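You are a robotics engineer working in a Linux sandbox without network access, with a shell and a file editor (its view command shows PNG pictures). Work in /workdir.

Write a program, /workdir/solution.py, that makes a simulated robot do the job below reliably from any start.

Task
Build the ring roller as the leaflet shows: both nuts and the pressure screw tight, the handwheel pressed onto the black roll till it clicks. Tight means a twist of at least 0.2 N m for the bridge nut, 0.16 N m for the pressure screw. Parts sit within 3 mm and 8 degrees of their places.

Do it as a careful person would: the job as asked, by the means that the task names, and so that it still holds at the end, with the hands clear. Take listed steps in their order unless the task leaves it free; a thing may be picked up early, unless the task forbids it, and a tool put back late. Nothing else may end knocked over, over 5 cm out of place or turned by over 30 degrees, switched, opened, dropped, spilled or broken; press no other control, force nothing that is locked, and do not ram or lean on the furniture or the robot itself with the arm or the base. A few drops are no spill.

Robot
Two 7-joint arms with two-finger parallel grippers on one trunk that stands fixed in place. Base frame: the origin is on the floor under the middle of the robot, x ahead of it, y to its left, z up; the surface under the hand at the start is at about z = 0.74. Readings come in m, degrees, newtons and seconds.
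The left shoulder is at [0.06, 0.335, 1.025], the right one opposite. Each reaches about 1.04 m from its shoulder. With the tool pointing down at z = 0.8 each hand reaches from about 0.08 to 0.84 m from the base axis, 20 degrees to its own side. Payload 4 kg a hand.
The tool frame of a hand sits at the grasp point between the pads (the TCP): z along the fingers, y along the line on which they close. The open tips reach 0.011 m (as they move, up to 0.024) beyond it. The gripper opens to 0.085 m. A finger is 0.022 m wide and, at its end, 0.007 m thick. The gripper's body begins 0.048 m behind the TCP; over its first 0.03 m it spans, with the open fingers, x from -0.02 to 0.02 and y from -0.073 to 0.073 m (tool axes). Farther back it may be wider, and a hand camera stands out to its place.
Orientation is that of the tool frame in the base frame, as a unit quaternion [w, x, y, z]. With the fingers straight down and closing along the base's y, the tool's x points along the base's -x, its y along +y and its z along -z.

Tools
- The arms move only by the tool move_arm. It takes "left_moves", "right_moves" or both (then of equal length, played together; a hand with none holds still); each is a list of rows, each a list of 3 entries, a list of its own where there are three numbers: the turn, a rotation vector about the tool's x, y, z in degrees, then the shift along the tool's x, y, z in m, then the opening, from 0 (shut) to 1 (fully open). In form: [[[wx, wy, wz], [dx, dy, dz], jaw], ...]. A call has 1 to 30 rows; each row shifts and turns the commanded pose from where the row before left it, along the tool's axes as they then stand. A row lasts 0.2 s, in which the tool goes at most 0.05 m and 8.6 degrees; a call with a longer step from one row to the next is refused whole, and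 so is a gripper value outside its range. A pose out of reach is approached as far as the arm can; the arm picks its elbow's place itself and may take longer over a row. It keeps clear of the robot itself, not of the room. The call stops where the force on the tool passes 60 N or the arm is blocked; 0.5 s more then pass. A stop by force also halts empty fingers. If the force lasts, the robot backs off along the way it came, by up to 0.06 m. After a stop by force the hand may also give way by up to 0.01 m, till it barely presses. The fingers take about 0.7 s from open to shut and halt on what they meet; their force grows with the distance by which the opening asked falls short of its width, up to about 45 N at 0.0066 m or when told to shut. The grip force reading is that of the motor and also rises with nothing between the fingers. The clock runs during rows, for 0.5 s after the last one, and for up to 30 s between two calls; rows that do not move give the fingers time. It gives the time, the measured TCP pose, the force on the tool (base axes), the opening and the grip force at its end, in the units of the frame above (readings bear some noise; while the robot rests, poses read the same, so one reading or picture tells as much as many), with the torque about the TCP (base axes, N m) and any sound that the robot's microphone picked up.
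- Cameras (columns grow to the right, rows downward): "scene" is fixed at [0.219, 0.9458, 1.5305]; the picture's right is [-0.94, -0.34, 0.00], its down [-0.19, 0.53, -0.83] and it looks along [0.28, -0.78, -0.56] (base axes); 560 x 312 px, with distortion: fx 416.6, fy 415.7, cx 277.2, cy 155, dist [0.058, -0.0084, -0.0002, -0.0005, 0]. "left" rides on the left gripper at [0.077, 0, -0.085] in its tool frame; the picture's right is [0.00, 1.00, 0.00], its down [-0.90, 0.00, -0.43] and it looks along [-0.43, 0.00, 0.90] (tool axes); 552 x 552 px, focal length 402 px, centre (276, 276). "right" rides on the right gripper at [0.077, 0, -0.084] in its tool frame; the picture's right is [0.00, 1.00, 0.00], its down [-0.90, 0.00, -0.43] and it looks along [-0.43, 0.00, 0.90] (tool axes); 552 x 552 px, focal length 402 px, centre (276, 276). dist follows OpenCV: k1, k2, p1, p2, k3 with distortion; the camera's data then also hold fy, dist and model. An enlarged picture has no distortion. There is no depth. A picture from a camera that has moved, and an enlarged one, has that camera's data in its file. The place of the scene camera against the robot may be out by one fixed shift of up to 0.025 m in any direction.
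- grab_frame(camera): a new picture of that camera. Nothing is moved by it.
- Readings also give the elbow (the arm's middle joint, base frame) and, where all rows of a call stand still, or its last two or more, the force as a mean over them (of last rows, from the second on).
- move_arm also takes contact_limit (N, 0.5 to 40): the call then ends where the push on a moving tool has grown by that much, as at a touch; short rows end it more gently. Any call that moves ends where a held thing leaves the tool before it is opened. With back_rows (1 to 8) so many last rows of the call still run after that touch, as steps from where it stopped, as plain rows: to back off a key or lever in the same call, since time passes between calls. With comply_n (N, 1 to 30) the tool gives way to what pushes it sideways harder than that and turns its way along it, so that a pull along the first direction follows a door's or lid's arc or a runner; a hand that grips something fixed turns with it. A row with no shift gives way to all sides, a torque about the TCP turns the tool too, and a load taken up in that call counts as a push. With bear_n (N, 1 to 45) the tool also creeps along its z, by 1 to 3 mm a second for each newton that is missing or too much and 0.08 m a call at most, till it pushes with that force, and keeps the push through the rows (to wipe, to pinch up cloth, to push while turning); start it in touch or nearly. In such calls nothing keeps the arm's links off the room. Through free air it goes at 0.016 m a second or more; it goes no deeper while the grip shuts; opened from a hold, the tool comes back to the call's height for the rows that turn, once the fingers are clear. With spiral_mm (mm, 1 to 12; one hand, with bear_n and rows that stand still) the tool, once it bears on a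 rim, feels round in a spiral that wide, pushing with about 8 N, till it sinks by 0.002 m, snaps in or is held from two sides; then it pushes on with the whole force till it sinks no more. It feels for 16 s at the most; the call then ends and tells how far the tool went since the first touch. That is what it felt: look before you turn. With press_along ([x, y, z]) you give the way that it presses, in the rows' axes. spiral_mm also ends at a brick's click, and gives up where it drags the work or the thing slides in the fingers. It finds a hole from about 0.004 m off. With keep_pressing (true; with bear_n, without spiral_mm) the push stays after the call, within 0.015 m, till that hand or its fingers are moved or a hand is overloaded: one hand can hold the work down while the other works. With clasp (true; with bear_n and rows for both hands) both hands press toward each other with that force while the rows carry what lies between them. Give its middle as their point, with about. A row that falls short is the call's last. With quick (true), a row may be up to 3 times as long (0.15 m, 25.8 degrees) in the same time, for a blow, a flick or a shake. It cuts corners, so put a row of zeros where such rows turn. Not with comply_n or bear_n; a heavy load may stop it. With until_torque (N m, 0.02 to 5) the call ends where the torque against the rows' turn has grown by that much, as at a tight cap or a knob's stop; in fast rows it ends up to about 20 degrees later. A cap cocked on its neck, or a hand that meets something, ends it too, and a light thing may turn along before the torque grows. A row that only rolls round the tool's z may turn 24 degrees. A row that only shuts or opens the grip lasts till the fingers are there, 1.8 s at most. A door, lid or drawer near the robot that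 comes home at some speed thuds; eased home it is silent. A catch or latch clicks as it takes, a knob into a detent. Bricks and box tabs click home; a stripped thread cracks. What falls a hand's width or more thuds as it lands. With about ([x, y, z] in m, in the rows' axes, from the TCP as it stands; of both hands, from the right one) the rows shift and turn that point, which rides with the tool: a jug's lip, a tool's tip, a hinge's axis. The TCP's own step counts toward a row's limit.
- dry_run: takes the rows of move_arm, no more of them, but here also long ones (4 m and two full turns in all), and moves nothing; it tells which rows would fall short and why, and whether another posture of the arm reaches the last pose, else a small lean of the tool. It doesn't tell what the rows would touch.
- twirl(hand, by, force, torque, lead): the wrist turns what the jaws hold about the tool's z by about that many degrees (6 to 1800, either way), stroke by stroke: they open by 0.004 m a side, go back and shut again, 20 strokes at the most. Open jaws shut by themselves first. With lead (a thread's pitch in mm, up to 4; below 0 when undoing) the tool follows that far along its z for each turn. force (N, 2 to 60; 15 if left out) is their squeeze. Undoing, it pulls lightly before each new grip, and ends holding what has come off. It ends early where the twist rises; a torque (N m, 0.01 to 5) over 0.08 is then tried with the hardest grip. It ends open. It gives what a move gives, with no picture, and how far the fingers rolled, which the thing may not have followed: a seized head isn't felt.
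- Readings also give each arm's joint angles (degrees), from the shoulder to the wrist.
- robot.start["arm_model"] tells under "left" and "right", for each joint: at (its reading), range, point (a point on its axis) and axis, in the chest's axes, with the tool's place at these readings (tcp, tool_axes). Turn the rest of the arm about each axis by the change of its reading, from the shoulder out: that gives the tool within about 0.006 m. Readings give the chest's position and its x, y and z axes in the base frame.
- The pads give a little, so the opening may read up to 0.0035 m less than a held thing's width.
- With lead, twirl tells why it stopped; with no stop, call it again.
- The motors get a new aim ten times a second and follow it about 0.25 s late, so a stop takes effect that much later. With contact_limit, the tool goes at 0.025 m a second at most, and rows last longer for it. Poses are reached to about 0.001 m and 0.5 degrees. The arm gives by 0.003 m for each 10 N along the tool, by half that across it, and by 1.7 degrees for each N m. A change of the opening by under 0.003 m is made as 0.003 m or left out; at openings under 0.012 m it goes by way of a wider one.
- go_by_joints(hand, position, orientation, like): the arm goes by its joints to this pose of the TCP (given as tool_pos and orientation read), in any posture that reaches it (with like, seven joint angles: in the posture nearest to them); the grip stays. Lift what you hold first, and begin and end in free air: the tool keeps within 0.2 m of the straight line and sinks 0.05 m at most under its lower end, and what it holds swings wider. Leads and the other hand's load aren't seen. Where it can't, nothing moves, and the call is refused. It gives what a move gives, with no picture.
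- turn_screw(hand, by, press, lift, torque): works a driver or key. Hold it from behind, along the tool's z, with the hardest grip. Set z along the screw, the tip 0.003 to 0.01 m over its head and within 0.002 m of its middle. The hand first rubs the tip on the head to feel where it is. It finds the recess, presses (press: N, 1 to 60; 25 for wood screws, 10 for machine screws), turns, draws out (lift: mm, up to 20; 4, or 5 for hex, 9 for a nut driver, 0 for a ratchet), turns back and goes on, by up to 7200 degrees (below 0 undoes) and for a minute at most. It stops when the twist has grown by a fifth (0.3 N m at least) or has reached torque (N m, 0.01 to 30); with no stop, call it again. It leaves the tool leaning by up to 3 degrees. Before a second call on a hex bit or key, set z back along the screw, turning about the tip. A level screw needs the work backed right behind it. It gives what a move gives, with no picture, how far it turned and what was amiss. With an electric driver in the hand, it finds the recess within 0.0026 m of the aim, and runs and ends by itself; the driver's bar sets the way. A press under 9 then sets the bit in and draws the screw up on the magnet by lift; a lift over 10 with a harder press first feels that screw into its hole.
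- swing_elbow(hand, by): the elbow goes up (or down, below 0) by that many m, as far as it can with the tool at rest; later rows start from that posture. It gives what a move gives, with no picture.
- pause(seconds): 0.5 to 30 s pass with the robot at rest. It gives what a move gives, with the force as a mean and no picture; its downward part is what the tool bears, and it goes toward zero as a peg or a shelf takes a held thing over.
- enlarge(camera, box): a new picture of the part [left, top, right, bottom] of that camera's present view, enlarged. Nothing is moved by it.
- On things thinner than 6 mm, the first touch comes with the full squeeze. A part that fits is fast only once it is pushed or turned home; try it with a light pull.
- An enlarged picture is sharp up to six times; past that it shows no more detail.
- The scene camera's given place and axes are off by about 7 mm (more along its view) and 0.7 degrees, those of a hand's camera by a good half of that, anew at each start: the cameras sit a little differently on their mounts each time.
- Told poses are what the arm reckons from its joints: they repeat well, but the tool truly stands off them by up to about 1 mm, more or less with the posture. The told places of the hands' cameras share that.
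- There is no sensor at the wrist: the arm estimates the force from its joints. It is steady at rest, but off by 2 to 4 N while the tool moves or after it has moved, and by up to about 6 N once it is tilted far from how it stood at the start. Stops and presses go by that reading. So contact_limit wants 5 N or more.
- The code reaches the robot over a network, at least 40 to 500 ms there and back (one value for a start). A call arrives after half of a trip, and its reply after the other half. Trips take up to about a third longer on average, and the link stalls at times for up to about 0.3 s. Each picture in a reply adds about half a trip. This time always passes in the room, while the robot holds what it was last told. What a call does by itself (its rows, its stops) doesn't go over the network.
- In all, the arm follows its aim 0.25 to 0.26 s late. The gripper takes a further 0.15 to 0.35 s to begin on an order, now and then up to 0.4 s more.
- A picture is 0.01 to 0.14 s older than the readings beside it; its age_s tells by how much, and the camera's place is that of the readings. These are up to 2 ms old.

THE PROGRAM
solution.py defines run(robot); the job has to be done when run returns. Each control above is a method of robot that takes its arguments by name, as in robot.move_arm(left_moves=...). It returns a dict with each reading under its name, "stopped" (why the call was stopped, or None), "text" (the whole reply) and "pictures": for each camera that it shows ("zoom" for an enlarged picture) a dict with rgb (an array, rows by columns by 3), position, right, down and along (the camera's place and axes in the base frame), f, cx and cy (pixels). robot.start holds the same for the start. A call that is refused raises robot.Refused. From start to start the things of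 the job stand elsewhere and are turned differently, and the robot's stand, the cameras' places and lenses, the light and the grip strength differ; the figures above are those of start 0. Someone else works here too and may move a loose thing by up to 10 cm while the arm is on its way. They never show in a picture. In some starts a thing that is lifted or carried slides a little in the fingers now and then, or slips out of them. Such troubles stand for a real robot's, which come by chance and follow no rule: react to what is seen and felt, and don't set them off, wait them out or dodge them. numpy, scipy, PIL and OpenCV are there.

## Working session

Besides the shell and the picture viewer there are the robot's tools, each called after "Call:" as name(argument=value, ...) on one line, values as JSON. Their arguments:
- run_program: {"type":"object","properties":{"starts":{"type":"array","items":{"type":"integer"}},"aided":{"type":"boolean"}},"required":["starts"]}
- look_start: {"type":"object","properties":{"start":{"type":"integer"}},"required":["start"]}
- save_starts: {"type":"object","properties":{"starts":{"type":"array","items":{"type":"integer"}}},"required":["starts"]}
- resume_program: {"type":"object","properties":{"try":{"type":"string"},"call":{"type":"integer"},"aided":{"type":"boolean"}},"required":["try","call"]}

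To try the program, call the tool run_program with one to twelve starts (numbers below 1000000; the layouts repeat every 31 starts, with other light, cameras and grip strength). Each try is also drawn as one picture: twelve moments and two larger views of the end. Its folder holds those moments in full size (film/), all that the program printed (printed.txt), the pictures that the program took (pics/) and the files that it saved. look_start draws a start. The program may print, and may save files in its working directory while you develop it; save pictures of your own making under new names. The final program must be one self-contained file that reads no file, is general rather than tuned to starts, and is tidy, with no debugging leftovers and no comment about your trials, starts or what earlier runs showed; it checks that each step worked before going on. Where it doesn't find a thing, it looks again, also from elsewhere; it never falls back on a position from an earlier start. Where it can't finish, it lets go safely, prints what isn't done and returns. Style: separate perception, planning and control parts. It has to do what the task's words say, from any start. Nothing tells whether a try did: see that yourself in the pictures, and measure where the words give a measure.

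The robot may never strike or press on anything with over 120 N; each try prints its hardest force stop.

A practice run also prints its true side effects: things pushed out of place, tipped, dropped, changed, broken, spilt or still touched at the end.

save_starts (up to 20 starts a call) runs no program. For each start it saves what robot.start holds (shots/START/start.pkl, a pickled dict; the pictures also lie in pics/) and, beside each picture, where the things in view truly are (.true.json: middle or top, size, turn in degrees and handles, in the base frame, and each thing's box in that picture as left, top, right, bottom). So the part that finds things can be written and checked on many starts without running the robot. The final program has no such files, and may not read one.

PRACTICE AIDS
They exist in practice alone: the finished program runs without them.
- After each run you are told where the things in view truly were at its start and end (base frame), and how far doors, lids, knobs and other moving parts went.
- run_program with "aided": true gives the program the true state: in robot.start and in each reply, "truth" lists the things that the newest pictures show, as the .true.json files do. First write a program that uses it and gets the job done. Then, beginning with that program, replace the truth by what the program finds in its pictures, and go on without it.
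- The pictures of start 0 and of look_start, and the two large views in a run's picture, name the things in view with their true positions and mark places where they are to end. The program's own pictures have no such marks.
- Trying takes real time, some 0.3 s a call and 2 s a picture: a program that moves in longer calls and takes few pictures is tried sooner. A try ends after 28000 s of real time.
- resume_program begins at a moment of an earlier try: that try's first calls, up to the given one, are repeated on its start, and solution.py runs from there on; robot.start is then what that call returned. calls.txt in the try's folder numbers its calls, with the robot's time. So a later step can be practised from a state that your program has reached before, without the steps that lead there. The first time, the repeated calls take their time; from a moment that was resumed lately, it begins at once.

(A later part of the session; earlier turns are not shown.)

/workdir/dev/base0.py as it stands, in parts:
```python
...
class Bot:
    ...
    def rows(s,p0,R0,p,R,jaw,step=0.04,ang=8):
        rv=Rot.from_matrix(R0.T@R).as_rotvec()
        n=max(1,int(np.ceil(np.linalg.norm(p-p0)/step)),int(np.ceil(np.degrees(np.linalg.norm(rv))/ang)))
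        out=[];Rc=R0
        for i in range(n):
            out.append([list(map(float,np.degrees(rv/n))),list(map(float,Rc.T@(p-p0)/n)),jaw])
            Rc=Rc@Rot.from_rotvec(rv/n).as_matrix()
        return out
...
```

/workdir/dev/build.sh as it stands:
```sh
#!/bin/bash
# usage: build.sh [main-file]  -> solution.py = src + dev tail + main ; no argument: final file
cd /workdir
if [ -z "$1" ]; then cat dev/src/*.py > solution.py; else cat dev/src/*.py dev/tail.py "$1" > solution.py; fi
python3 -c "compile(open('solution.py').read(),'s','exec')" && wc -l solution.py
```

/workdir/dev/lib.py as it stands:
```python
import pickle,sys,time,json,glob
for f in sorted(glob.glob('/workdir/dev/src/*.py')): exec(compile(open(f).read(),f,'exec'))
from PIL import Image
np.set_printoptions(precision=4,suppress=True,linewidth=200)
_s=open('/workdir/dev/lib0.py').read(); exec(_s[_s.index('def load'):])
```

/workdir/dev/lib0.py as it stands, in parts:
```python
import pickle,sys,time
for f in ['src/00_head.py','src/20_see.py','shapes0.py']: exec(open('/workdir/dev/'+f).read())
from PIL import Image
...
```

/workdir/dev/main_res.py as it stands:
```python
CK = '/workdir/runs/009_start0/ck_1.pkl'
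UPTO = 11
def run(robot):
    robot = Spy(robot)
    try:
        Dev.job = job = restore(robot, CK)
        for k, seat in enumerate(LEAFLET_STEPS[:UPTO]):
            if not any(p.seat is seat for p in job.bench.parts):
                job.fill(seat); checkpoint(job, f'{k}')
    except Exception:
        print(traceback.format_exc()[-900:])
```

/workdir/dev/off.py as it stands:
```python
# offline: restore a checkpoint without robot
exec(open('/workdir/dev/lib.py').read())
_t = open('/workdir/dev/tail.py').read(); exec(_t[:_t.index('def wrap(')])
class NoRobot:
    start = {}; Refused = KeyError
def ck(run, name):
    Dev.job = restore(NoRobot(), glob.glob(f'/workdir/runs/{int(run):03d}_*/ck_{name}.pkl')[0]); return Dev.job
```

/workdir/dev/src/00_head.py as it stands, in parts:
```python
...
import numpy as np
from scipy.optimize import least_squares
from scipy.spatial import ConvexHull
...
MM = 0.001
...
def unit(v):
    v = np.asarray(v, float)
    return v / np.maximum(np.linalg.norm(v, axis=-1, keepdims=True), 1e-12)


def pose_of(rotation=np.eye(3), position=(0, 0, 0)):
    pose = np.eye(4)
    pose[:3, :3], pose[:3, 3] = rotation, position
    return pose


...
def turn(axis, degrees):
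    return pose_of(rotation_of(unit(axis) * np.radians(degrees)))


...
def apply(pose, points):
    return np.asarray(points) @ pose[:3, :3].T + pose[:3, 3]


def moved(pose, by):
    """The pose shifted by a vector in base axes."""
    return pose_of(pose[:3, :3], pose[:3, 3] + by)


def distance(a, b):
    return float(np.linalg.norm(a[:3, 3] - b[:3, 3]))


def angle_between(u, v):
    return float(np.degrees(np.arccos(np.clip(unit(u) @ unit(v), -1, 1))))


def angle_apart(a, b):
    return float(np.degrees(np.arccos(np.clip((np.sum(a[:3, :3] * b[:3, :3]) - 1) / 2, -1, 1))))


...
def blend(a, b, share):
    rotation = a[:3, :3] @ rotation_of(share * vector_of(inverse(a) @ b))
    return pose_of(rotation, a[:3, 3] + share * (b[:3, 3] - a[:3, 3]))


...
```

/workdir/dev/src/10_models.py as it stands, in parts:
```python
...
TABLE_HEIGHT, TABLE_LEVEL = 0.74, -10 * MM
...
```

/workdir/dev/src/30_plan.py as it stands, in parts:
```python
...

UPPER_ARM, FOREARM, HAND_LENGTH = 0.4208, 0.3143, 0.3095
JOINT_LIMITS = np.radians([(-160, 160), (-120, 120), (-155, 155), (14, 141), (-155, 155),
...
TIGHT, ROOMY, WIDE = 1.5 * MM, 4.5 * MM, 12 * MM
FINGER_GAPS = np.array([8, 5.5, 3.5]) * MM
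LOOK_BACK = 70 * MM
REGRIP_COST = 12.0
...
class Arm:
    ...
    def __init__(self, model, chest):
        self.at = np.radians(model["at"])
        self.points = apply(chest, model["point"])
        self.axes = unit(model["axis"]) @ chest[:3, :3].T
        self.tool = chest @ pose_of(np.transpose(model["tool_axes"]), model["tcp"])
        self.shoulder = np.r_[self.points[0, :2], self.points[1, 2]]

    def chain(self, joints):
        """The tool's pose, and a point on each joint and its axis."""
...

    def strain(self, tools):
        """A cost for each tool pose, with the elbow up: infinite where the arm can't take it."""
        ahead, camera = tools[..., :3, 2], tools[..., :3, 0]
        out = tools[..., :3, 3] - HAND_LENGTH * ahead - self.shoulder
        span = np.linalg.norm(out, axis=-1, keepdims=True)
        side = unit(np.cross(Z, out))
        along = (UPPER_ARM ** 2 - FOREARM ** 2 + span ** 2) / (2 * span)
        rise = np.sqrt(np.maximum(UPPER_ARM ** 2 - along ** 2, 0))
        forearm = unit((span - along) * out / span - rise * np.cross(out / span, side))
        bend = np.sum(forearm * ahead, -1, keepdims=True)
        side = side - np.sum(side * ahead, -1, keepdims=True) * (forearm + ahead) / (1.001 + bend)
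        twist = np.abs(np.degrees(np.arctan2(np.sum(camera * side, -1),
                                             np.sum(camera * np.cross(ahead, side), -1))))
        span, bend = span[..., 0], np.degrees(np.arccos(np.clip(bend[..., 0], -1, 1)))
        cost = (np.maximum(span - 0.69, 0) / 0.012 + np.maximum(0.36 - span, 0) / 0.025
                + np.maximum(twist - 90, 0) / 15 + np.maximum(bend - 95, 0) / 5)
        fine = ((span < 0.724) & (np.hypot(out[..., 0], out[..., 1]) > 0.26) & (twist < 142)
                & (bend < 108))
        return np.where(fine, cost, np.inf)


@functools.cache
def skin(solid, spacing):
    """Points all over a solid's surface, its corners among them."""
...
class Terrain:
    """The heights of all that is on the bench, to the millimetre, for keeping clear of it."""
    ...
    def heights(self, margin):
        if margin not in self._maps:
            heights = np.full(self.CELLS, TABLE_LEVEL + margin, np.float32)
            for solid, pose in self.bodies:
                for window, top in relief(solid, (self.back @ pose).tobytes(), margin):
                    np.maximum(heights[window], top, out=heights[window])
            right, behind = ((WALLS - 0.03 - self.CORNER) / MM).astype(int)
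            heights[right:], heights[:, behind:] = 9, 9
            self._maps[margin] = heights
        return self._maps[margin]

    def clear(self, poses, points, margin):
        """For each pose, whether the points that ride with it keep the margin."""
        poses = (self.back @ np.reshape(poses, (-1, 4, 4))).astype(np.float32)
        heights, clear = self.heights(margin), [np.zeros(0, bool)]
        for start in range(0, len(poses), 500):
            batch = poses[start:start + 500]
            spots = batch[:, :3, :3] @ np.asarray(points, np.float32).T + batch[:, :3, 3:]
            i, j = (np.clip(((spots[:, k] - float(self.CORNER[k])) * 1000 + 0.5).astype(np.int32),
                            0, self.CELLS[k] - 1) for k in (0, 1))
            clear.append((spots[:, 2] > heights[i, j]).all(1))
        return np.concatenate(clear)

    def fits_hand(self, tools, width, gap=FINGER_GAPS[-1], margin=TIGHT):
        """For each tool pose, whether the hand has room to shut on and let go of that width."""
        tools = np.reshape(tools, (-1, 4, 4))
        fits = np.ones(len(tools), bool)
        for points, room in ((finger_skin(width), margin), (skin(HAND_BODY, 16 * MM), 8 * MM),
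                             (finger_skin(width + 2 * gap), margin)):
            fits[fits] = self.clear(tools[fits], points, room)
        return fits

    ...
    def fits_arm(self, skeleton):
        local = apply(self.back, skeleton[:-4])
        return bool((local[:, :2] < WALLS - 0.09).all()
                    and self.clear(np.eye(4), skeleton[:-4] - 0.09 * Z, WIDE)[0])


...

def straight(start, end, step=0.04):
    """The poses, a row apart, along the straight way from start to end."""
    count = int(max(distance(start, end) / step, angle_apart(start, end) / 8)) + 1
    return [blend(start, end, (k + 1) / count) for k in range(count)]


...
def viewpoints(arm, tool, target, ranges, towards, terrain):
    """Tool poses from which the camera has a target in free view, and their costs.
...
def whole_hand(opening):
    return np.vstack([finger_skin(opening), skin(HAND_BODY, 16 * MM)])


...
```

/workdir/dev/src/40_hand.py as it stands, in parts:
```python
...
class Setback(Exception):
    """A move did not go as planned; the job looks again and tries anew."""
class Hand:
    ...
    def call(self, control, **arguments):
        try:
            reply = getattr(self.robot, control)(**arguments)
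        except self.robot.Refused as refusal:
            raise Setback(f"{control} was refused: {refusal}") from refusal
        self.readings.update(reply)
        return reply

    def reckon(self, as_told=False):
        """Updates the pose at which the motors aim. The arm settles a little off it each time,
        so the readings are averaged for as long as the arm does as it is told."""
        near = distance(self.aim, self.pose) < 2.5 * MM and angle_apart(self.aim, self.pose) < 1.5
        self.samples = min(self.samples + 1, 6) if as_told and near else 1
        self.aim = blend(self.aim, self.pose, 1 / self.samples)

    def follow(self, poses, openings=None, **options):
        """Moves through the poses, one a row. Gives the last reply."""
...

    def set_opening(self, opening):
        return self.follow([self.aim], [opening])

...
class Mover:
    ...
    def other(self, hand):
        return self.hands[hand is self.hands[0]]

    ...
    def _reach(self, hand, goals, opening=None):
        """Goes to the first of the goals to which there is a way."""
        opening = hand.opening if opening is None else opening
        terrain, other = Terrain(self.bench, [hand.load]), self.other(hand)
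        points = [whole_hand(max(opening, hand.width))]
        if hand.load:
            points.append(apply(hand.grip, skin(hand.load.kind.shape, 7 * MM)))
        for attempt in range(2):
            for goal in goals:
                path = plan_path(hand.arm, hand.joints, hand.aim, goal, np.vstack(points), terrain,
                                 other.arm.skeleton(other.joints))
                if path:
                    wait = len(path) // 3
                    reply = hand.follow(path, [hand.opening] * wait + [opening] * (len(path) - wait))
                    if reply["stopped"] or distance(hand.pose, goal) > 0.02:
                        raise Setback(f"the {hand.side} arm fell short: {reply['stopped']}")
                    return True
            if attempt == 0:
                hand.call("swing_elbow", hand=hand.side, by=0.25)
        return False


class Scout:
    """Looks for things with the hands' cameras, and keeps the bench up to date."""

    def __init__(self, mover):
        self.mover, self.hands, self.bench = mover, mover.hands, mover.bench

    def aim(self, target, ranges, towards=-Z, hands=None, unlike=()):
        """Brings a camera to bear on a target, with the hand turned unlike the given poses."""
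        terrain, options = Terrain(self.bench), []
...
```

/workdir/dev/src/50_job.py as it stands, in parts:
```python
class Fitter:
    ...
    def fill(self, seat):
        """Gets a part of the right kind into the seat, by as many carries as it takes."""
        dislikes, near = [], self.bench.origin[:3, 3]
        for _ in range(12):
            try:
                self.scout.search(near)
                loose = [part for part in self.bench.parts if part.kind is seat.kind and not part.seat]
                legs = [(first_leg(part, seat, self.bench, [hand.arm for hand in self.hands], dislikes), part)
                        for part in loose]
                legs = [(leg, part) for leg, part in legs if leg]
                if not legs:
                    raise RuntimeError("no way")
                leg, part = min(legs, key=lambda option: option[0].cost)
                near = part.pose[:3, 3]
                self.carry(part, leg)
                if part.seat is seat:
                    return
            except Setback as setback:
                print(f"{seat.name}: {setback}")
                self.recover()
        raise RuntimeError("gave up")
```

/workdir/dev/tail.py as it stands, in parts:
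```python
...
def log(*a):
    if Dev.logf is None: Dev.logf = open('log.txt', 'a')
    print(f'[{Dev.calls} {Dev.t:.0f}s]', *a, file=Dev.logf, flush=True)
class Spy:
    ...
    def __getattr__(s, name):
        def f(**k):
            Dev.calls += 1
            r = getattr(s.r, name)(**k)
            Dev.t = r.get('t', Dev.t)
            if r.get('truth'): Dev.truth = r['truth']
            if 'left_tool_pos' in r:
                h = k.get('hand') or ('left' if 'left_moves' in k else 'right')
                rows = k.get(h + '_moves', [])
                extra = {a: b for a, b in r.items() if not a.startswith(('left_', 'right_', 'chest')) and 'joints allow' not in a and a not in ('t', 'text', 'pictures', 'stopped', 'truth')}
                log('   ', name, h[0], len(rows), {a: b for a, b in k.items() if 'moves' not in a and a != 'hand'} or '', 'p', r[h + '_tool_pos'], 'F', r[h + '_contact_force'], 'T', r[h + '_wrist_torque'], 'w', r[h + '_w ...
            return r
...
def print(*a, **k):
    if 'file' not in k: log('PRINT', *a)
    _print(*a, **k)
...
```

```bash
cd /workdir && cat > dev/ed.py <<'EOF'
def sub(f, a, b):
    f = '/workdir/dev/' + (f if f.endswith('.py') else {'0':'src/00_head','1':'src/10_models','2':'src/20_see','25':'src/25_find','3':'src/30_plan','4':'src/40_hand','5':'src/50_job'}[f] + '.py')
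    s = open(f).read(); assert s.count(a) == 1, (f, a[:60], s.count(a)); open(f, 'w').write(s.replace(a, b))
def span(f, a, b, new):
    "replaces from the start of a up to (not including) b; b None = end"
    f = '/workdir/dev/' + (f if f.endswith('.py') else {'0':'src/00_head','1':'src/10_models','2':'src/20_see','25':'src/25_find','3':'src/30_plan','4':'src/40_hand','5':'src/50_job'}[f] + '.py')
    s = open(f).read(); assert s.count(a) == 1, (f, a[:60], s.count(a)); i = s.index(a); j = len(s) if b is None else s.index(b, i + 1)
    open(f, 'w').write(s[:i] + new + s[j:])
EOF
python3 - <<'EOF'
exec(open('dev/ed.py').read())
sub('3', "UPPER_ARM, FOREARM, HAND_LENGTH = 0.4208, 0.3143, 0.3095", "UPPER_ARM, FOREARM, HAND_LENGTH, LONGEST_SPAN = 0.4208, 0.3143, 0.3095, 0.725")
sub('3', '''        self.shoulder = np.r_[self.points[0, :2], self.points[1, 2]]
''', '''        self.shoulder = np.r_[self.points[0, :2], self.points[1, 2]]
        self.senses = np.round(self.chain(np.zeros(7))[2].sum(1))
''')
span('3', '    def strain(self, tools):', '@functools.cache\ndef skin', '''    def posture(self, tools):
        """The joint angles for each tool pose, with the elbow straight up."""
        out = tools[..., :3, 3] - HAND_LENGTH * tools[..., :3, 2] - self.shoulder
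        span = np.linalg.norm(out, axis=-1)
        heading = np.arctan2(out[..., 1], out[..., 0])
        elbow = np.arccos(np.clip((span ** 2 - UPPER_ARM ** 2 - FOREARM ** 2)
                                  / (2 * UPPER_ARM * FOREARM), -1, 1))
        pitch = np.arccos(out[..., 2] / span) - np.arctan2(FOREARM * np.sin(elbow),
                                                           UPPER_ARM + FOREARM * np.cos(elbow))
        side = np.stack([-np.sin(heading), np.cos(heading), 0 * heading], -1)
        forearm = np.cross(side, Z) * np.sin(pitch + elbow)[..., None] + np.multiply.outer(
            np.cos(pitch + elbow), Z)
        wrist = np.stack([np.cross(side, forearm), side, forearm], -2) @ tools[..., :3, :3]
        return self.senses * np.stack([
            heading, pitch, 0 * pitch, elbow, np.arctan2(wrist[..., 1, 2], wrist[..., 0, 2]),
            np.arccos(np.clip(wrist[..., 2, 2], -1, 1)),
            np.arctan2(-wrist[..., 2, 1], wrist[..., 2, 0])], -1)

    def strain(self, tools):
        """A cost for each tool pose: infinite where the arm can't take it."""
        _, _, _, elbow, roll, bend, twist = np.moveaxis(np.abs(np.degrees(self.posture(tools))), -1, 0)
        out = tools[..., :2, 3] - HAND_LENGTH * tools[..., :2, 2] - self.shoulder[:2]
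        cost = np.maximum([(41 - elbow) / 7, (elbow - 122) / 5, (roll - 60) / 20, (bend - 95) / 5,
                           (35 - bend) / 8, (twist - 90) / 15], 0).sum(0)
        fine = ((elbow > 20.5) & (elbow < 137) & (roll < 105) & (bend > 18) & (bend < 108)
                & (twist < 140) & (np.linalg.norm(out, axis=-1) > 0.26))
        return np.where(fine, cost, np.inf)

    def within_reach(self, tool):
        """The tool pose, leaned about the tool's centre if the arm is too short for it."""
        back = self.shoulder - tool[:3, 3]
        length = np.linalg.norm(back)
        cosine = (length ** 2 + HAND_LENGTH ** 2 - LONGEST_SPAN ** 2) / (2 * length * HAND_LENGTH)
        excess = angle_between(-tool[:3, 2], back) - np.degrees(np.arccos(np.clip(cosine, -1, 1)))
        lean = turn(np.cross(back, tool[:3, 2]), max(excess, 0))
        return pose_of(lean[:3, :3] @ tool[:3, :3], tool[:3, 3])


''')
span('3', '    def clear(self, poses, points, margin):', '    def fits_hand', '''    def shortfall(self, poses, points, margin):
        """For each pose, how far it has to rise for the points that ride with it to keep the
        margin; below zero if they keep it already."""
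        poses = (self.back @ np.reshape(poses, (-1, 4, 4))).astype(np.float32)
        heights, rises = self.heights(margin), [np.zeros(0)]
        for start in range(0, len(poses), 500):
            batch = poses[start:start + 500]
            spots = batch[:, :3, :3] @ np.asarray(points, np.float32).T + batch[:, :3, 3:]
            i, j = (np.clip(((spots[:, k] - float(self.CORNER[k])) * 1000 + 0.5).astype(np.int32),
                            0, self.CELLS[k] - 1) for k in (0, 1))
            rises.append((heights[i, j] - spots[:, 2]).max(1))
        return np.concatenate(rises)

    def clear(self, poses, points, margin):
        return self.shortfall(poses, points, margin) < 0

''')
span('3', 'def straight(start', '@functools.cache\ndef hand_attitudes', '''def rows_between(start, end, step=0.04):
    """How many rows of a move it takes from one pose to another."""
    return max(distance(start, end) / step, angle_apart(start, end) / 8)


def straight(start, end, step=0.04):
    """The poses, a row apart, along the straight way from start to end."""
    count = int(rows_between(start, end, step)) + 1
    return [blend(start, end, (k + 1) / count) for k in range(count)]


def respaced(poses, rows):
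    """The same way, from its first pose to its last, in even steps of at most so many rows."""
    marks = np.cumsum([0] + [rows_between(a, b) + 1e-9 for a, b in zip(poses, poses[1:])])
    places = np.interp(np.linspace(0, marks[-1], int(marks[-1] / rows) + 2), marks, range(len(poses)))
    firsts = np.minimum(places.astype(int), len(poses) - 2)
    return [blend(poses[k], poses[k + 1], place - k) for k, place in zip(firsts, places)]


def roof(heights):
    """The lowest line without a dip that lies on or over the heights and their neighbours."""
    heights = maximum_filter1d(heights, 3)
    spots = np.r_[np.c_[np.arange(len(heights)), heights], [(0, -1), (len(heights) - 1, -1)]]
    ridge = np.sort(ConvexHull(spots).vertices)[:-2]
    return np.interp(np.arange(len(heights)), ridge, heights[ridge])


def arch(arm, poses, points, terrain):
    """The way raised till the points that ride with the tool keep clear; None if it can't be."""
    for _ in range(4):
        rises = terrain.shortfall(poses, points, WIDE)
        if rises.max() <= 0:
            return poses
        if rises.max() > 0.35:
            break
        heights = np.array([pose[2, 3] for pose in poses])
        needed = np.where(rises > 0, heights + rises + 2 * MM, 0)
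        lifts = np.maximum(roof(needed) if rises.min() > 0 else roof(np.maximum(
            needed, np.interp(range(len(poses)), (1, len(poses) - 2), heights[[0, -1]]))), heights) - heights
        poses = [arm.within_reach(moved(pose, lift * Z)) for pose, lift in zip(poses, lifts)]
    return None


def plan_path(arm, joints, start, end, points, terrain, other_arm):
    """A way for the tool, up, over and down, on which the points that ride with it and the
    arm keep clear of the bench and of the other arm's skeleton; None if there is none."""
    goal = arm.posture(end)
    swept = [arm.chain(joints + share * (goal - joints))[0] for share in np.linspace(0, 1, 13)]
    swept = respaced([start] + swept[1:-1] + [end], 0.4)
    bows = np.sin(np.linspace(0, np.pi, len(swept)))
    outward = unit((start[:3, 3] + end[:3, 3] - 2 * arm.shoulder) * (1, 1, 0))
    for bulge in (0, -0.06, 0.06, -0.13, 0.13, -0.2):
        over = arch(arm, [arm.within_reach(moved(pose, bow * bulge * outward))
                          for pose, bow in zip(swept, bows)], points, terrain)
        if over is None:
            continue
        up, down = ([arm.within_reach(step) for step in
                     respaced([pose, pose_of(pose[:3, :3], top[:3, 3])], 0.9)[:-1]] + [top]
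                    for pose, top in ((start, over[0]), (end, over[-1])))
        path = (up[1:] * (distance(start, over[0]) > MM) + respaced(over, 0.98)
                + down[::-1] * (distance(end, over[-1]) > MM))
        path = [step for a, b in zip([start] + path, path) for step in straight(a, b, 0.045)]
        track = arm.track(joints, path)
        if track and all(terrain.fits_arm(skeleton) and cdist(skeleton, other_arm).min() > 0.17
                         for skeleton in map(arm.skeleton, track[2:])):
            return path
    return None


''')
sub('0', "from scipy.optimize import", "from scipy.ndimage import maximum_filter1d\nfrom scipy.optimize import")
EOF
cat > dev/t12.py <<'EOF'
exec(open('/workdir/dev/off.py').read())
job=ck(9,'1'); b=job.bench
rng=np.random.default_rng(0)
for h in job.hands:
    for _ in range(3):
        q=np.radians([rng.uniform(-60,60),rng.uniform(10,70),0,rng.uniform(25,120),rng.uniform(-90,90),rng.uniform(20,100),rng.uniform(-130,130)])
        print(np.degrees(h.arm.posture(h.arm.chain(q)[0])-q))
terrain=Terrain(b); pts=whole_hand(.05)
h=job.hands[1]; o=job.hands[0]; q=h.joints; cur=h.aim; fails=0; t=time.time(); rows=[]; sw=[]
for k in range(150):
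    tgt=apply(b.origin,(rng.uniform(-.15,.5),rng.uniform(-.2,.15),0.02))
    tools,costs=viewpoints(h.arm,cur,tgt,(rng.uniform(.18,.4),),(rng.normal()*.5,rng.normal()*.5,-1),terrain)
    if not len(costs): continue
    end=tools[np.argsort(costs)[rng.integers(min(len(costs),60))]]
    p=plan_path(h.arm,q,cur,end,pts,terrain,o.arm.skeleton(o.joints))
    if p is None: fails+=1; print('fail',np.degrees(q),np.degrees(h.arm.posture(end))); continue
    q=h.arm.track(q,p)[-1]; cur=end; rows.append(len(p))
    d=np.linalg.norm(h.arm.skeleton(q)[4]-h.arm.skeleton(h.arm.posture(cur))[4]); sw.append(d)
    if d>.07: q=h.arm.posture(cur)
print(fails,time.time()-t,np.mean(rows),np.mean(np.array(sw)>.07),max(sw))
EOF
python3 dev/t12.py
```

```text
[ 0.14 -0.    0.   -0.05  0.08 -0.11 -0.05]
[ 0.12  0.01  0.    0.04 -0.06  0.07 -0.06]
[ 0.19  0.01  0.   -0.05 -0.04 -0.13 -0.12]
[ 0.12 -0.02 -0.   -0.03  0.08 -0.09 -0.09]
[ 0.16  0.   -0.    0.06 -0.13  0.07 -0.08]
[ 0.13 -0.01 -0.    0.05  0.1   0.05 -0.15]
fail [-11.22  61.12 -12.1   20.32  28.69  96.36  69.43] [-87.3   24.27  -0.   123.96 -47.96  70.54 -89.74]
fail [-13.56  33.67  10.83  99.2   16.09  41.79 -19.23] [59.72 54.58 -0.   70.   43.21 88.41 75.67]
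fail [-26.19  40.48  -0.    80.   -40.89  63.64 106.32] [-34.2   55.02  -0.    48.97 -14.84  86.48  66.48]
3 5.570166110992432 12.428571428571429 0.17687074829931973 0.26951965495286284
```

```bash
cd /workdir && python3 - <<'EOF'
exec(open('dev/ed.py').read())
span('3', "        heights = np.array([pose[2, 3] for pose in poses])\n        needed", "        poses = [arm.within_reach(moved(pose, lift", "        lifts = roof(np.maximum(rises + 2 * MM, 0))\n")
sub('3', "heights = np.full(self.CELLS, TABLE_LEVEL + margin, np.float32)", "heights = np.full(self.CELLS, CRUISE if margin == WIDE else TABLE_LEVEL + margin, np.float32)")
sub('3', "LOOK_BACK = 70 * MM", "LOOK_BACK, CRUISE = 70 * MM, 45 * MM")
span('4', '''        for attempt in range(2):
            for goal in goals:''', 'class Scout', '''        for attempt in range(2):
            hand.raise_elbow(always=attempt > 0)
            for goal in goals:
                path = plan_path(hand.arm, hand.joints, hand.aim, goal, np.vstack(points), terrain,
                                 other.arm.skeleton(other.joints))
                if path:
                    wait = len(path) // 3
                    reply = hand.follow(path, [hand.opening] * wait + [opening] * (len(path) - wait))
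                    if reply["stopped"] or distance(hand.pose, goal) > 0.02:
                        raise Setback(f"the {hand.side} arm fell short: {reply['stopped']}")
                    return True
        return False


''')
sub('4', '''    def set_opening(''', '''    def raise_elbow(self, always):
        """Swings the elbow back up if it has drifted to one side."""
        upright = self.arm.skeleton(self.arm.posture(self.pose))
        drift = np.linalg.norm(upright - self.arm.skeleton(self.joints), axis=1).max()
        if drift > (0.02 if always else 0.09) and (always or np.isfinite(self.arm.strain(self.pose))):
            self.call("swing_elbow", hand=self.side, by=0.25)
            self.reckon()

    def set_opening(''')
sub('tail.py', "'w', r[h + '_width'],", "'w', r[h + '_width'], 'q', np.round(r[h + '_joint angles']).astype(int),")
EOF
cat >> dev/t12.py <<'EOF'
EOF
sed -i 's/if p is None: fails+=1; print(/if p is None: fails+=1; print(local(cur),local(end)); print(/' dev/t12.py; python3 dev/t12.py | tail -n +7
```

```text
[377.24 128.77 234.73] z[ 0.31  0.   -0.95] x[-0.82  0.5  -0.27] [ 389.83 -312.48  200.44] z[-0.39  0.68 -0.62] x[-0.6  -0.7  -0.39]
fail [-11.2   61.11 -11.94  20.32  28.55  96.35  69.45] [-87.3   24.27  -0.   123.96 -47.96  70.54 -89.74]
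[ 221.89 -194.56  139.29] z[ 0.27 -0.15 -0.95] x[0.84 0.51 0.15] [-229.67 -149.48  149.53] z[ 0.68  0.39 -0.62] x[0.21 0.7  0.68]
fail [ 15.22  24.56  13.99 111.39  11.56  54.92 -69.45] [  66.37   64.27   -0.     47.64   40.4   101.76 -100.26]
[214.73 101.13 220.66] z[-0.31 -0.   -0.95] x[-0.82  0.5   0.27] [448.4  -10.85 140.58] z[-0.27  0.15 -0.95] x[-0.82  0.47  0.31]
fail [-20.4   56.99 -31.09  36.08   7.68  91.79  62.27] [-36.65  47.55  -0.    65.63 -19.06  70.03 103.72]
3 6.298659563064575 14.625850340136054 0.23129251700680273 0.19565841517433522
```

```bash
cd /workdir && sed -i "s#009_start0/ck_1#011_start0/ck_5#" dev/main_res.py; sed -i 's/for _ in range(12):/for _ in range(7):/' dev/src/50_job.py; dev/build.sh dev/main_res.py
cat > dev/lg.sh <<'EOF'
#!/bin/bash
# short log of a run
grep -v "  move_arm [lr] [0-9]*  p\|   off \|carry done" /workdir/runs/$(printf %03d $1)_*/log.txt | cut -c1-${2:-190}
EOF
chmod +x dev/lg.sh
```

```text
1934 solution.py
```

Call:
resume_program(try="011_start0", call=133, aided=true)

```text
start 0: the program ran to its end; ended at 464 s after 95 calls; force stops 0; side effects: roller yoke is still touched; picture: runs/012_start0/film.png
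truly, at the start (base frame, m): bearing block middle [0.701, -0.031, 0.76], turned 165.0 degrees; bearing block middle [0.482, 0.045, 0.76], turned 115.0 degrees; bearing block middle [0.764, 0.094, 0.749], turned 109.0 degrees; bearing block middle [0.618, 0.092, 0.76], turned 11.0 degrees; bearing block middle [0.687, 0.132, 0.76], turned -90.0 degrees; bearing block middle [0.531, 0.065, 0.76], turned 121.0 degrees; idler roll middle [0.659, -0.352, 0.774], turned -90.0 degrees; idler roll middle [0.659, -0.432, 0.774], turned -90.0 degrees; drive roll middle [0.65, -0.512, 0.774], turned -90.0 degrees; pressure yoke middle [0.406, 0.027, 0.76], turned -112.0 degrees; bridge plate middle [0.434, 0.167, 0.758], turned 93.0 degrees; bridge nut middle [0.575, 0.262, 0.761], turned 17.0 degrees; bridge nut middle [0.526, 0.195, 0.761], turned -27.0 degrees; handwheel middle [0.51, -0.527, 0.779], turned -90.0 degrees; screw stand middle [0.504, -0.351, 0.763], turned -90.0 degrees; roller frame middle [0.6, -0.157, 0.813], turned -90.0 degrees
truly, at the end (base frame, m): bearing block middle [0.569, -0.2, 0.786], turned -90.0 degrees; bearing block middle [0.631, -0.2, 0.786], turned 90.0 degrees; bearing block middle [0.57, -0.157, 0.812], turned 90.0 degrees; bearing block middle [0.57, -0.113, 0.786], turned 90.0 degrees; bearing block middle [0.631, -0.157, 0.812], turned -90.0 degrees; bearing block middle [0.631, -0.113, 0.786], turned 90.0 degrees; idler roll middle [0.6, -0.2, 0.791], turned -90.0 degrees; idler roll middle [0.601, -0.113, 0.791], turned -90.0 degrees; drive roll middle [0.591, -0.157, 0.817], turned -90.0 degrees; pressure yoke middle [0.599, -0.156, 0.872], turned -90.0 degrees; bridge plate middle [0.434, 0.167, 0.758], turned 93.0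 degrees; bridge nut middle [0.575, 0.261, 0.761], turned 17.0 degrees; bridge nut middle [0.526, 0.195, 0.761], turned -27.0 degrees; handwheel middle [0.511, -0.527, 0.779], turned -90.0 degrees; roller frame middle [0.6, -0.157, 0.813], turned -90.0 degrees; roller kitting board middle [0.575, -0.157, 0.758], turned -90.0 degrees
yoke: the yoke does not go in
Traceback (most recent call last):
  File "solution.py", line 1821, in fill
    self.carry(part, leg)
    ~~~~~~~~~~^^^^^^^^^^^
  File "solution.py", line 1878, in f
    t = time.time(); r = old(*a, **k)
                         ~~~^^^^^^^^^
  File "solution.py", line 1779, in carry
    target = self.insert(hand, seat, target)
  File "solution.py", line 1770, in insert
    raise Setback(f"the {part.kind.name} does not go in")
<run_path>.Setback: the yoke does not go in

During handling of the above exception, another exception occurred:

Traceback (most recent call last):
  File "solution.py", line 1932, in run
    job.fill(seat); checkpoint(job, f'{k}')
    ~~~~~~~~^^^^^^
  File "solution.py", line 1826, in fill
    self.recover()
    ~~~~~~~~~~~~^^
  File "solution.py", line 1803, in recover
    raise RuntimeError("recover with load")
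RuntimeError: recover with load
```

```bash
cd /workdir; dev/lg.sh 12
```

```text
[133 0s] LEG bearing block left cost 6.8 w 19 from [-289.     86.22    0.69] z[-0. -0.  1.] x[-1. -0. -0.] to back middle block tilts 20 20
[139 274s]     swing_elbow l 0 {'by': 0.25} p [0.5826, -0.0873, 0.9794] F [-1.3, -1.2, 0.1] T [0.29, -0.38, -0.09] w 0.0852 q [ 25  42 -22  62  10  60  77]  {'left hand out of reach, approac
[144 286s] calibrate mount [-0.39  0.33  0.13] [-2.16  1.65 -9.65] frame [ 600.56 -157.29  750.95] z [-0.01  0.04 57.3 ] yaw -90.30 (0.7s)
[146 293s] locate v146 0.87 bearing block moved [ 1.41 -0.13  1.03] 0.3d | truth bearing block d[0.7  0.19 1.9 ] tilt 0/0 (0.1s)
[147 297s]     move_arm l 7 {'contact_limit': 9} p [0.6868, 0.1405, 0.7826] F [0.3, -1.5, 0.6] T [0.45, -0.15, -0.09] w 0.0352 q [ -1  62 -20  61  -3  56  83]  
[151 304s] locate_in_hand v151 0.74 tool-d [-0.24  1.    1.04] [-0.14 -0.26 -0.43] (0.1s)
[151 304s] locate_host v151 0.66 frame d [0.56 1.27 1.06] [ 0.02 -0.13 -0.14] (0.1s)
[153 310s]     move_arm l 15 {'contact_limit': 7} p [0.6314, -0.1483, 0.8367] F [-2.0, -1.2, 0.0] T [0.4, -0.21, 0.04] w 0.0189 q [ 28  65 -17  41  -1  63  57] stopped in row 15 (left hand):
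[155 311s] locate_in_hand v155 0.72 tool-d [ 0.08 -0.92 -0.7 ] [-0.25  0.55 -0.04] (0.1s)
[155 311s] locate_host v155 0.67 frame d [0.22 0.94 0.9 ] [ 0.01 -0.02 -0.18] (0.1s)
[157 317s]     move_arm l 15 {'contact_limit': 7} p [0.6314, -0.1487, 0.8357] F [-3.9, -2.0, -0.4] T [0.49, -0.33, 0.13] w 0.0189 q [ 28  65 -17  41  -1  64  57]  
[159 320s] locate_host v159 0.82 frame d [0.51 1.19 1.22] [ 0.01 -0.07 -0.13] (0.1s)
[159 320s] locate_seated v159 0.79 d [ 0.05 -0.26  0.88] 0.4d (0.0s)
[159 320s] CHECKPOINT 6 calls 159 real 379
[159 320s] LEG bearing block left cost 43.5 w 30 from [-248.32  154.67   -0.21] z[-0.32  0.95  0.  ] x[-0.95 -0.32  0.  ] to [-112.93 -137.69    9.5 ] z[-0.71  0.71  0.  ] x[-0.71 -0.71  0. 
[161 325s] locate v161 0.66 bearing block moved [ 0.73 -0.91  2.01] 0.4d | truth bearing block d[ 0.91 -0.16  2.99] tilt 90/90 (0.1s)
[162 330s]     move_arm l 7 {'contact_limit': 9} p [0.7624, 0.0921, 0.7741] F [-0.3, -1.0, -2.3] T [0.19, -0.26, -0.06] w 0.0464 q [ 24  70  10  36  -4  66 -38]  
[166 336s] locate_in_hand v166 0.70 tool-d [ 0.3  -0.26  0.3 ] [ 0.04 -0.26  0.06] (0.1s)
[168 340s]     move_arm l 3 {'contact_limit': 5} p [0.4671, -0.0393, 0.7836] F [-0.7, -2.2, -1.6] T [0.39, -0.25, 0.05] w 0.0299 q [ 59  50  19  84  -6  48 -87] stopped in row 3 (left hand):
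[169 342s] LEG bearing block left cost 30.3 w 30 from [-112.93 -137.69    9.5 ] z[-0.71  0.71  0.  ] x[-0.71 -0.71 -0.  ] to [150.   -10.62   0.  ] z[ 0. -0.  1.] x[1. 0. 0.] tilts 40 50
[171 345s] locate v171 0.88 bearing block moved [0.89 0.74 0.82] 0.1d | truth bearing block d[2.16 0.28 1.5 ] tilt 90/90 (0.1s)
[172 349s]     move_arm l 7 {'contact_limit': 9} p [0.4814, -0.0247, 0.7781] F [0.2, -2.0, -0.7] T [0.65, -0.04, -0.05] w 0.0456 q [ 18  62  -5  70 -34  70 -48]  
[176 358s] locate_in_hand v176 0.82 tool-d [ 0.27 -0.37  0.36] [-0.05 -0.04  0.14] (0.1s)
[178 361s]     move_arm l 3 {'contact_limit': 5} p [0.5712, -0.3069, 0.7781] F [-1.8, 2.1, 2.4] T [-0.08, -0.78, -0.27] w 0.0299 q [ 75  79  31  40  23  49 -87]  
[179 364s] LEG bearing block right cost 4.6 w 19 from [150.   -10.62   0.  ] z[ 0. -0.  1.] x[-1. -0. -0.] to front middle block tilts 10 10
[182 374s] locate v182 0.79 bearing block moved [1.33 0.92 1.19] 0.2d | truth bearing block d[0.35 0.34 1.38] tilt 0/0 (0.1s)
[183 378s]     move_arm r 7 {'contact_limit': 9} p [0.5916, -0.3096, 0.7824] F [-1.5, 0.3, 0.4] T [0.17, -0.12, -0.2] w 0.0352 q [-9 48 -8 87 -6 46 97]  
[187 384s] locate_in_hand v187 0.81 tool-d [ 0.06  0.35 -0.2 ] [ 0.26 -0.04 -0.11] (0.1s)
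[187 384s] locate_host v187 0.83 frame d [-0.03  0.73  0.79] [-0.    0.13 -0.09] (0.1s)
[189 390s]     move_arm r 15 {'contact_limit': 7} p [0.5709, -0.161, 0.8352] F [-0.7, 1.7, 4.6] T [-0.01, 0.23, -0.21] w 0.0189 q [ 7 42 -9 88 -5 48 80]  
[191 392s] locate_host v191 0.92 frame d [-0.06  0.75  1.04] [0.07 0.11 0.01] (0.1s)
[191 392s] locate_seated v191 0.69 d [-0.01 -0.29  0.19] 0.1d (0.0s)
[191 392s] CHECKPOINT 7 calls 191 real 512
[191 392s] LEG drive roll right cost 0.3 w 38 from [356.03  58.72  24.55] z[-0. -1.  0.] x[ 0. -0. -1.] to drive roll tilts 0 0
[193 397s] recognise v193 0.59 drive roll [356.    59.25  24.44] z[-0. -1.  0.] x[-0. -0. -1.] | truth drive roll d[-0.31 -0.64  0.63] tilt 90/90 (0.8s)
[193 397s] locate v193 0.59 drive roll moved [ 0.53  0.04 -0.1 ] 0.0d | truth drive roll d[-0.31 -0.64  0.63] tilt 90/90 (0.9s)
[194 402s]     move_arm r 7 {'contact_limit': 9} p [0.6585, -0.5132, 0.7914] F [-1.3, 0.7, -0.3] T [0.1, -0.12, -0.18] w 0.0544 q [ -9  57  18  63 -17  62  27]  
[198 409s] locate_in_hand v198 0.71 tool-d [ 0.02  0.45 -0.26] [ 0.    0.06 -0.01] (0.1s)
[198 409s] locate_host v198 0.70 frame d [0.18 0.5  0.61] [ 0.03  0.04 -0.02] (0.2s)
[200 414s]     move_arm r 12 {'contact_limit': 7} p [0.6003, -0.1564, 0.8349] F [-0.9, 0.5, -0.1] T [-0.01, 0.08, 0.01] w 0.0376 q [ 28  47  19  77 -16  59  -6]  
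[202 417s] locate_host v202 0.73 frame d [0.64 0.42 0.7 ] [ 0.07  0.01 -0.01] (0.2s)
[202 417s] locate_seated v202 0.71 d [-0.15  0.09 -0.04] 0.2d (0.1s)
[202 417s] CHECKPOINT 8 calls 202 real 560
[202 417s] LEG yoke right cost 0.6 w 24 from [-181.34 -193.49   -5.33] z[-0.06 -0.15  0.99] x[ 0.93 -0.37 -0.  ] to yoke tilts 9 0
[204 421s] locate v204 0.82 yoke moved [1.05 0.75 2.5 ] 0.8d | truth pressure yoke d[-0.73 -0.44  1.14] tilt 10/9 (0.1s)
[205 425s]     move_arm r 7 {'contact_limit': 9} p [0.4012, 0.0283, 0.7874] F [1.6, 0.0, -2.3] T [0.09, 0.09, -0.04] w 0.0399 q [ 70  44  28 100 -16  37 -59]  
[209 432s] locate_in_hand v209 0.84 tool-d [0.2  0.28 0.09] [0.2  0.05 0.18] (0.0s)
[209 432s] locate_host v209 0.73 frame d [0.35 0.02 0.19] [-0.06 -0.03 -0.04] (0.1s)
[211 436s]     move_arm r 10 {'contact_limit': 7} p [0.6004, -0.1563, 0.8657] F [-2.5, -1.1, 4.5] T [0.18, -0.22, 0.0] w 0.024 q [ 28  44  19  76 -15  62  -7]  
[213 438s] locate_in_hand v213 0.75 tool-d [0.42 0.21 0.7 ] [-0.23 -0.55 -0.33] (0.0s)
[213 438s] locate_host v213 0.73 frame d [0.39 0.16 0.39] [-0.06 -0.01 -0.03] (0.1s)
[215 443s]     move_arm r 10 {'contact_limit': 7} p [0.5992, -0.1567, 0.8657] F [-1.3, -0.9, -3.0] T [0.13, -0.15, 0.01] w 0.024 q [ 27  44  18  76 -15  62  -8] stopped in row 10 (right hand
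[217 444s] locate_in_hand v217 0.77 tool-d [0.23 0.02 0.16] [-0.03 -0.31 -0.04] (0.0s)
[217 444s] locate_host v217 0.74 frame d [0.17 0.2  0.33] [-0.07 -0.01 -0.01] (0.2s)
[219 449s]     move_arm r 10 {'contact_limit': 7} p [0.5996, -0.1562, 0.8658] F [-2.9, 0.1, 2.6] T [0.04, -0.15, -0.14] w 0.024 q [ 27  44  18  76 -14  61  -8]  
[221 450s] locate_in_hand v221 0.75 tool-d [0.05 0.06 0.22] [-0.1  -0.06 -0.07] (0.0s)
[221 450s] locate_host v221 0.74 frame d [0.31 0.1  0.34] [-0.08 -0.01 -0.03] (0.2s)
[223 456s]     move_arm r 10 {'contact_limit': 7} p [0.5995, -0.1567, 0.8658] F [1.6, 0.5, -0.6] T [0.06, 0.39, -0.09] w 0.024 q [ 27  44  17  76 -14  61  -8] stopped in row 10 (right hand):
[225 457s] locate_in_hand v225 0.78 tool-d [-0.11 -0.01  0.03] [-0.02 -0.02 -0.  ] (0.0s)
[225 457s] locate_host v225 0.73 frame d [0.4  0.12 0.52] [-0.08 -0.03 -0.05] (0.2s)
[227 462s]     move_arm r 10 {'contact_limit': 7} p [0.5992, -0.1565, 0.8658] F [-0.9, 0.1, 3.5] T [0.01, 0.21, -0.17] w 0.024 q [ 27  44  17  77 -13  60  -8]  
[228 463s] PRINT yoke: the yoke does not go in
[228 463s] PRINT Traceback (most recent call last):
  File "solution.py", line 1821, in fill
    self.carry(part, leg)
    ~~~~~~~~~~^^^^^^^^^^^
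  File "solution.py", line 1878, in f
    t = time.time(); r = old(*a, **k)
                         ~~~^^^^^^^^^
  File "solution.py", line 1779, in carry
    target = self.insert(hand, seat, target)
  File "solution.py", line 1770, in insert
    raise Setback(f"the {part.kind.name} does not go in")
<run_path>.Setback: the yoke does not go in

During handling of the above exception, another exception occurred:

Traceback (most recent call last):
  File "solution.py", line 1932, in run
    job.fill(seat); checkpoint(job, f'{k}')
    ~~~~~~~~^^^^^^
  File "solution.py", line 1826, in fill
    self.recover()
    ~~~~~~~~~~~~^^
  File "solution.py", line 1803, in recover
    raise RuntimeError("recover with load")
RuntimeError: recover with load
```

```bash
cd /workdir && grep -A1 "contact_limit': [57]" runs/012_start0/log.txt | cut -c1-520 | sed 's/T \[.*q \[[^]]*\]//' ; python3 dev/views.py 12 161 166 171 176 198 202 204 209 225
```

```text
[153 310s]     move_arm l 15 {'contact_limit': 7} p [0.6314, -0.1483, 0.8367] F [-2.0, -1.2, 0.0]  stopped in row 15 (left hand): the force on the tool changed by as much as was asked; the commanded pose now lies on the row's line, as far along as the tool got {'stopped in row 15 (left hand)': "the force on the tool changed by as much as was asked; the commanded pose now lies on the row's line, as far along as the tool got"}
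[153 310s]         off [-0.12 -0.6   2.27] 0.17d
--
[157 317s]     move_arm l 15 {'contact_limit': 7} p [0.6314, -0.1487, 0.8357] F [-3.9, -2.0, -0.4]   
[157 317s]         off [0.07 0.73 2.03] 0.21d
--
[168 340s]     move_arm l 3 {'contact_limit': 5} p [0.4671, -0.0393, 0.7836] F [-0.7, -2.2, -1.6]  stopped in row 3 (left hand): the force on the tool changed by as much as was asked; the commanded pose now lies on the row's line, as far along as the tool got {'stopped in row 3 (left hand)': "the force on the tool changed by as much as was asked; the commanded pose now lies on the row's line, as far along as the tool got"}
[168 340s]         off [0.31 0.01 3.4 ] 0.25d
--
[178 361s]     move_arm l 3 {'contact_limit': 5} p [0.5712, -0.3069, 0.7781] F [-1.8, 2.1, 2.4]   
[178 361s]         off [-0.06  0.92  3.58] 0.38d
--
[189 390s]     move_arm r 15 {'contact_limit': 7} p [0.5709, -0.161, 0.8352] F [-0.7, 1.7, 4.6]   
[189 390s]         off [0.32 0.84 1.33] 0.31d
--
[200 414s]     move_arm r 12 {'contact_limit': 7} p [0.6003, -0.1564, 0.8349] F [-0.9, 0.5, -0.1]   
[200 414s]         off [0.01 0.22 1.05] 0.23d
--
[211 436s]     move_arm r 10 {'contact_limit': 7} p [0.6004, -0.1563, 0.8657] F [-2.5, -1.1, 4.5]   
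[211 436s]         off [-0.22  0.44  3.71] 0.64d
--
[215 443s]     move_arm r 10 {'contact_limit': 7} p [0.5992, -0.1567, 0.8657] F [-1.3, -0.9, -3.0]  stopped in row 10 (right hand): the force on the tool changed by as much as was asked; the commanded pose now lies on the row's line, as far along as the tool got {'stopped in row 10 (right hand)': "the force on the tool changed by as much as was asked; the commanded pose now lies on the row's line, as far along as the tool got"}
[215 443s]         off [ 0.21 -0.23  2.81] 0.54d
--
[219 449s]     move_arm r 10 {'contact_limit': 7} p [0.5996, -0.1562, 0.8658] F [-2.9, 0.1, 2.6]   
[219 449s]         off [-0.07  0.49  2.82] 0.18d
--
[223 456s]     move_arm r 10 {'contact_limit': 7} p [0.5995, -0.1567, 0.8658] F [1.6, 0.5, -0.6]  stopped in row 10 (right hand): the force on the tool changed by as much as was asked; the commanded pose now lies on the row's line, as far along as the tool got {'stopped in row 10 (right hand)': "the force on the tool changed by as much as was asked; the commanded pose now lies on the row's line, as far along as the tool got"}
[223 456s]         off [0.3  0.55 2.58] 0.36d
--
[227 462s]     move_arm r 10 {'contact_limit': 7} p [0.5992, -0.1565, 0.8658] F [-0.9, 0.1, 3.5]   
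[227 462s]         off [0.03 0.13 2.38] 0.15d
```

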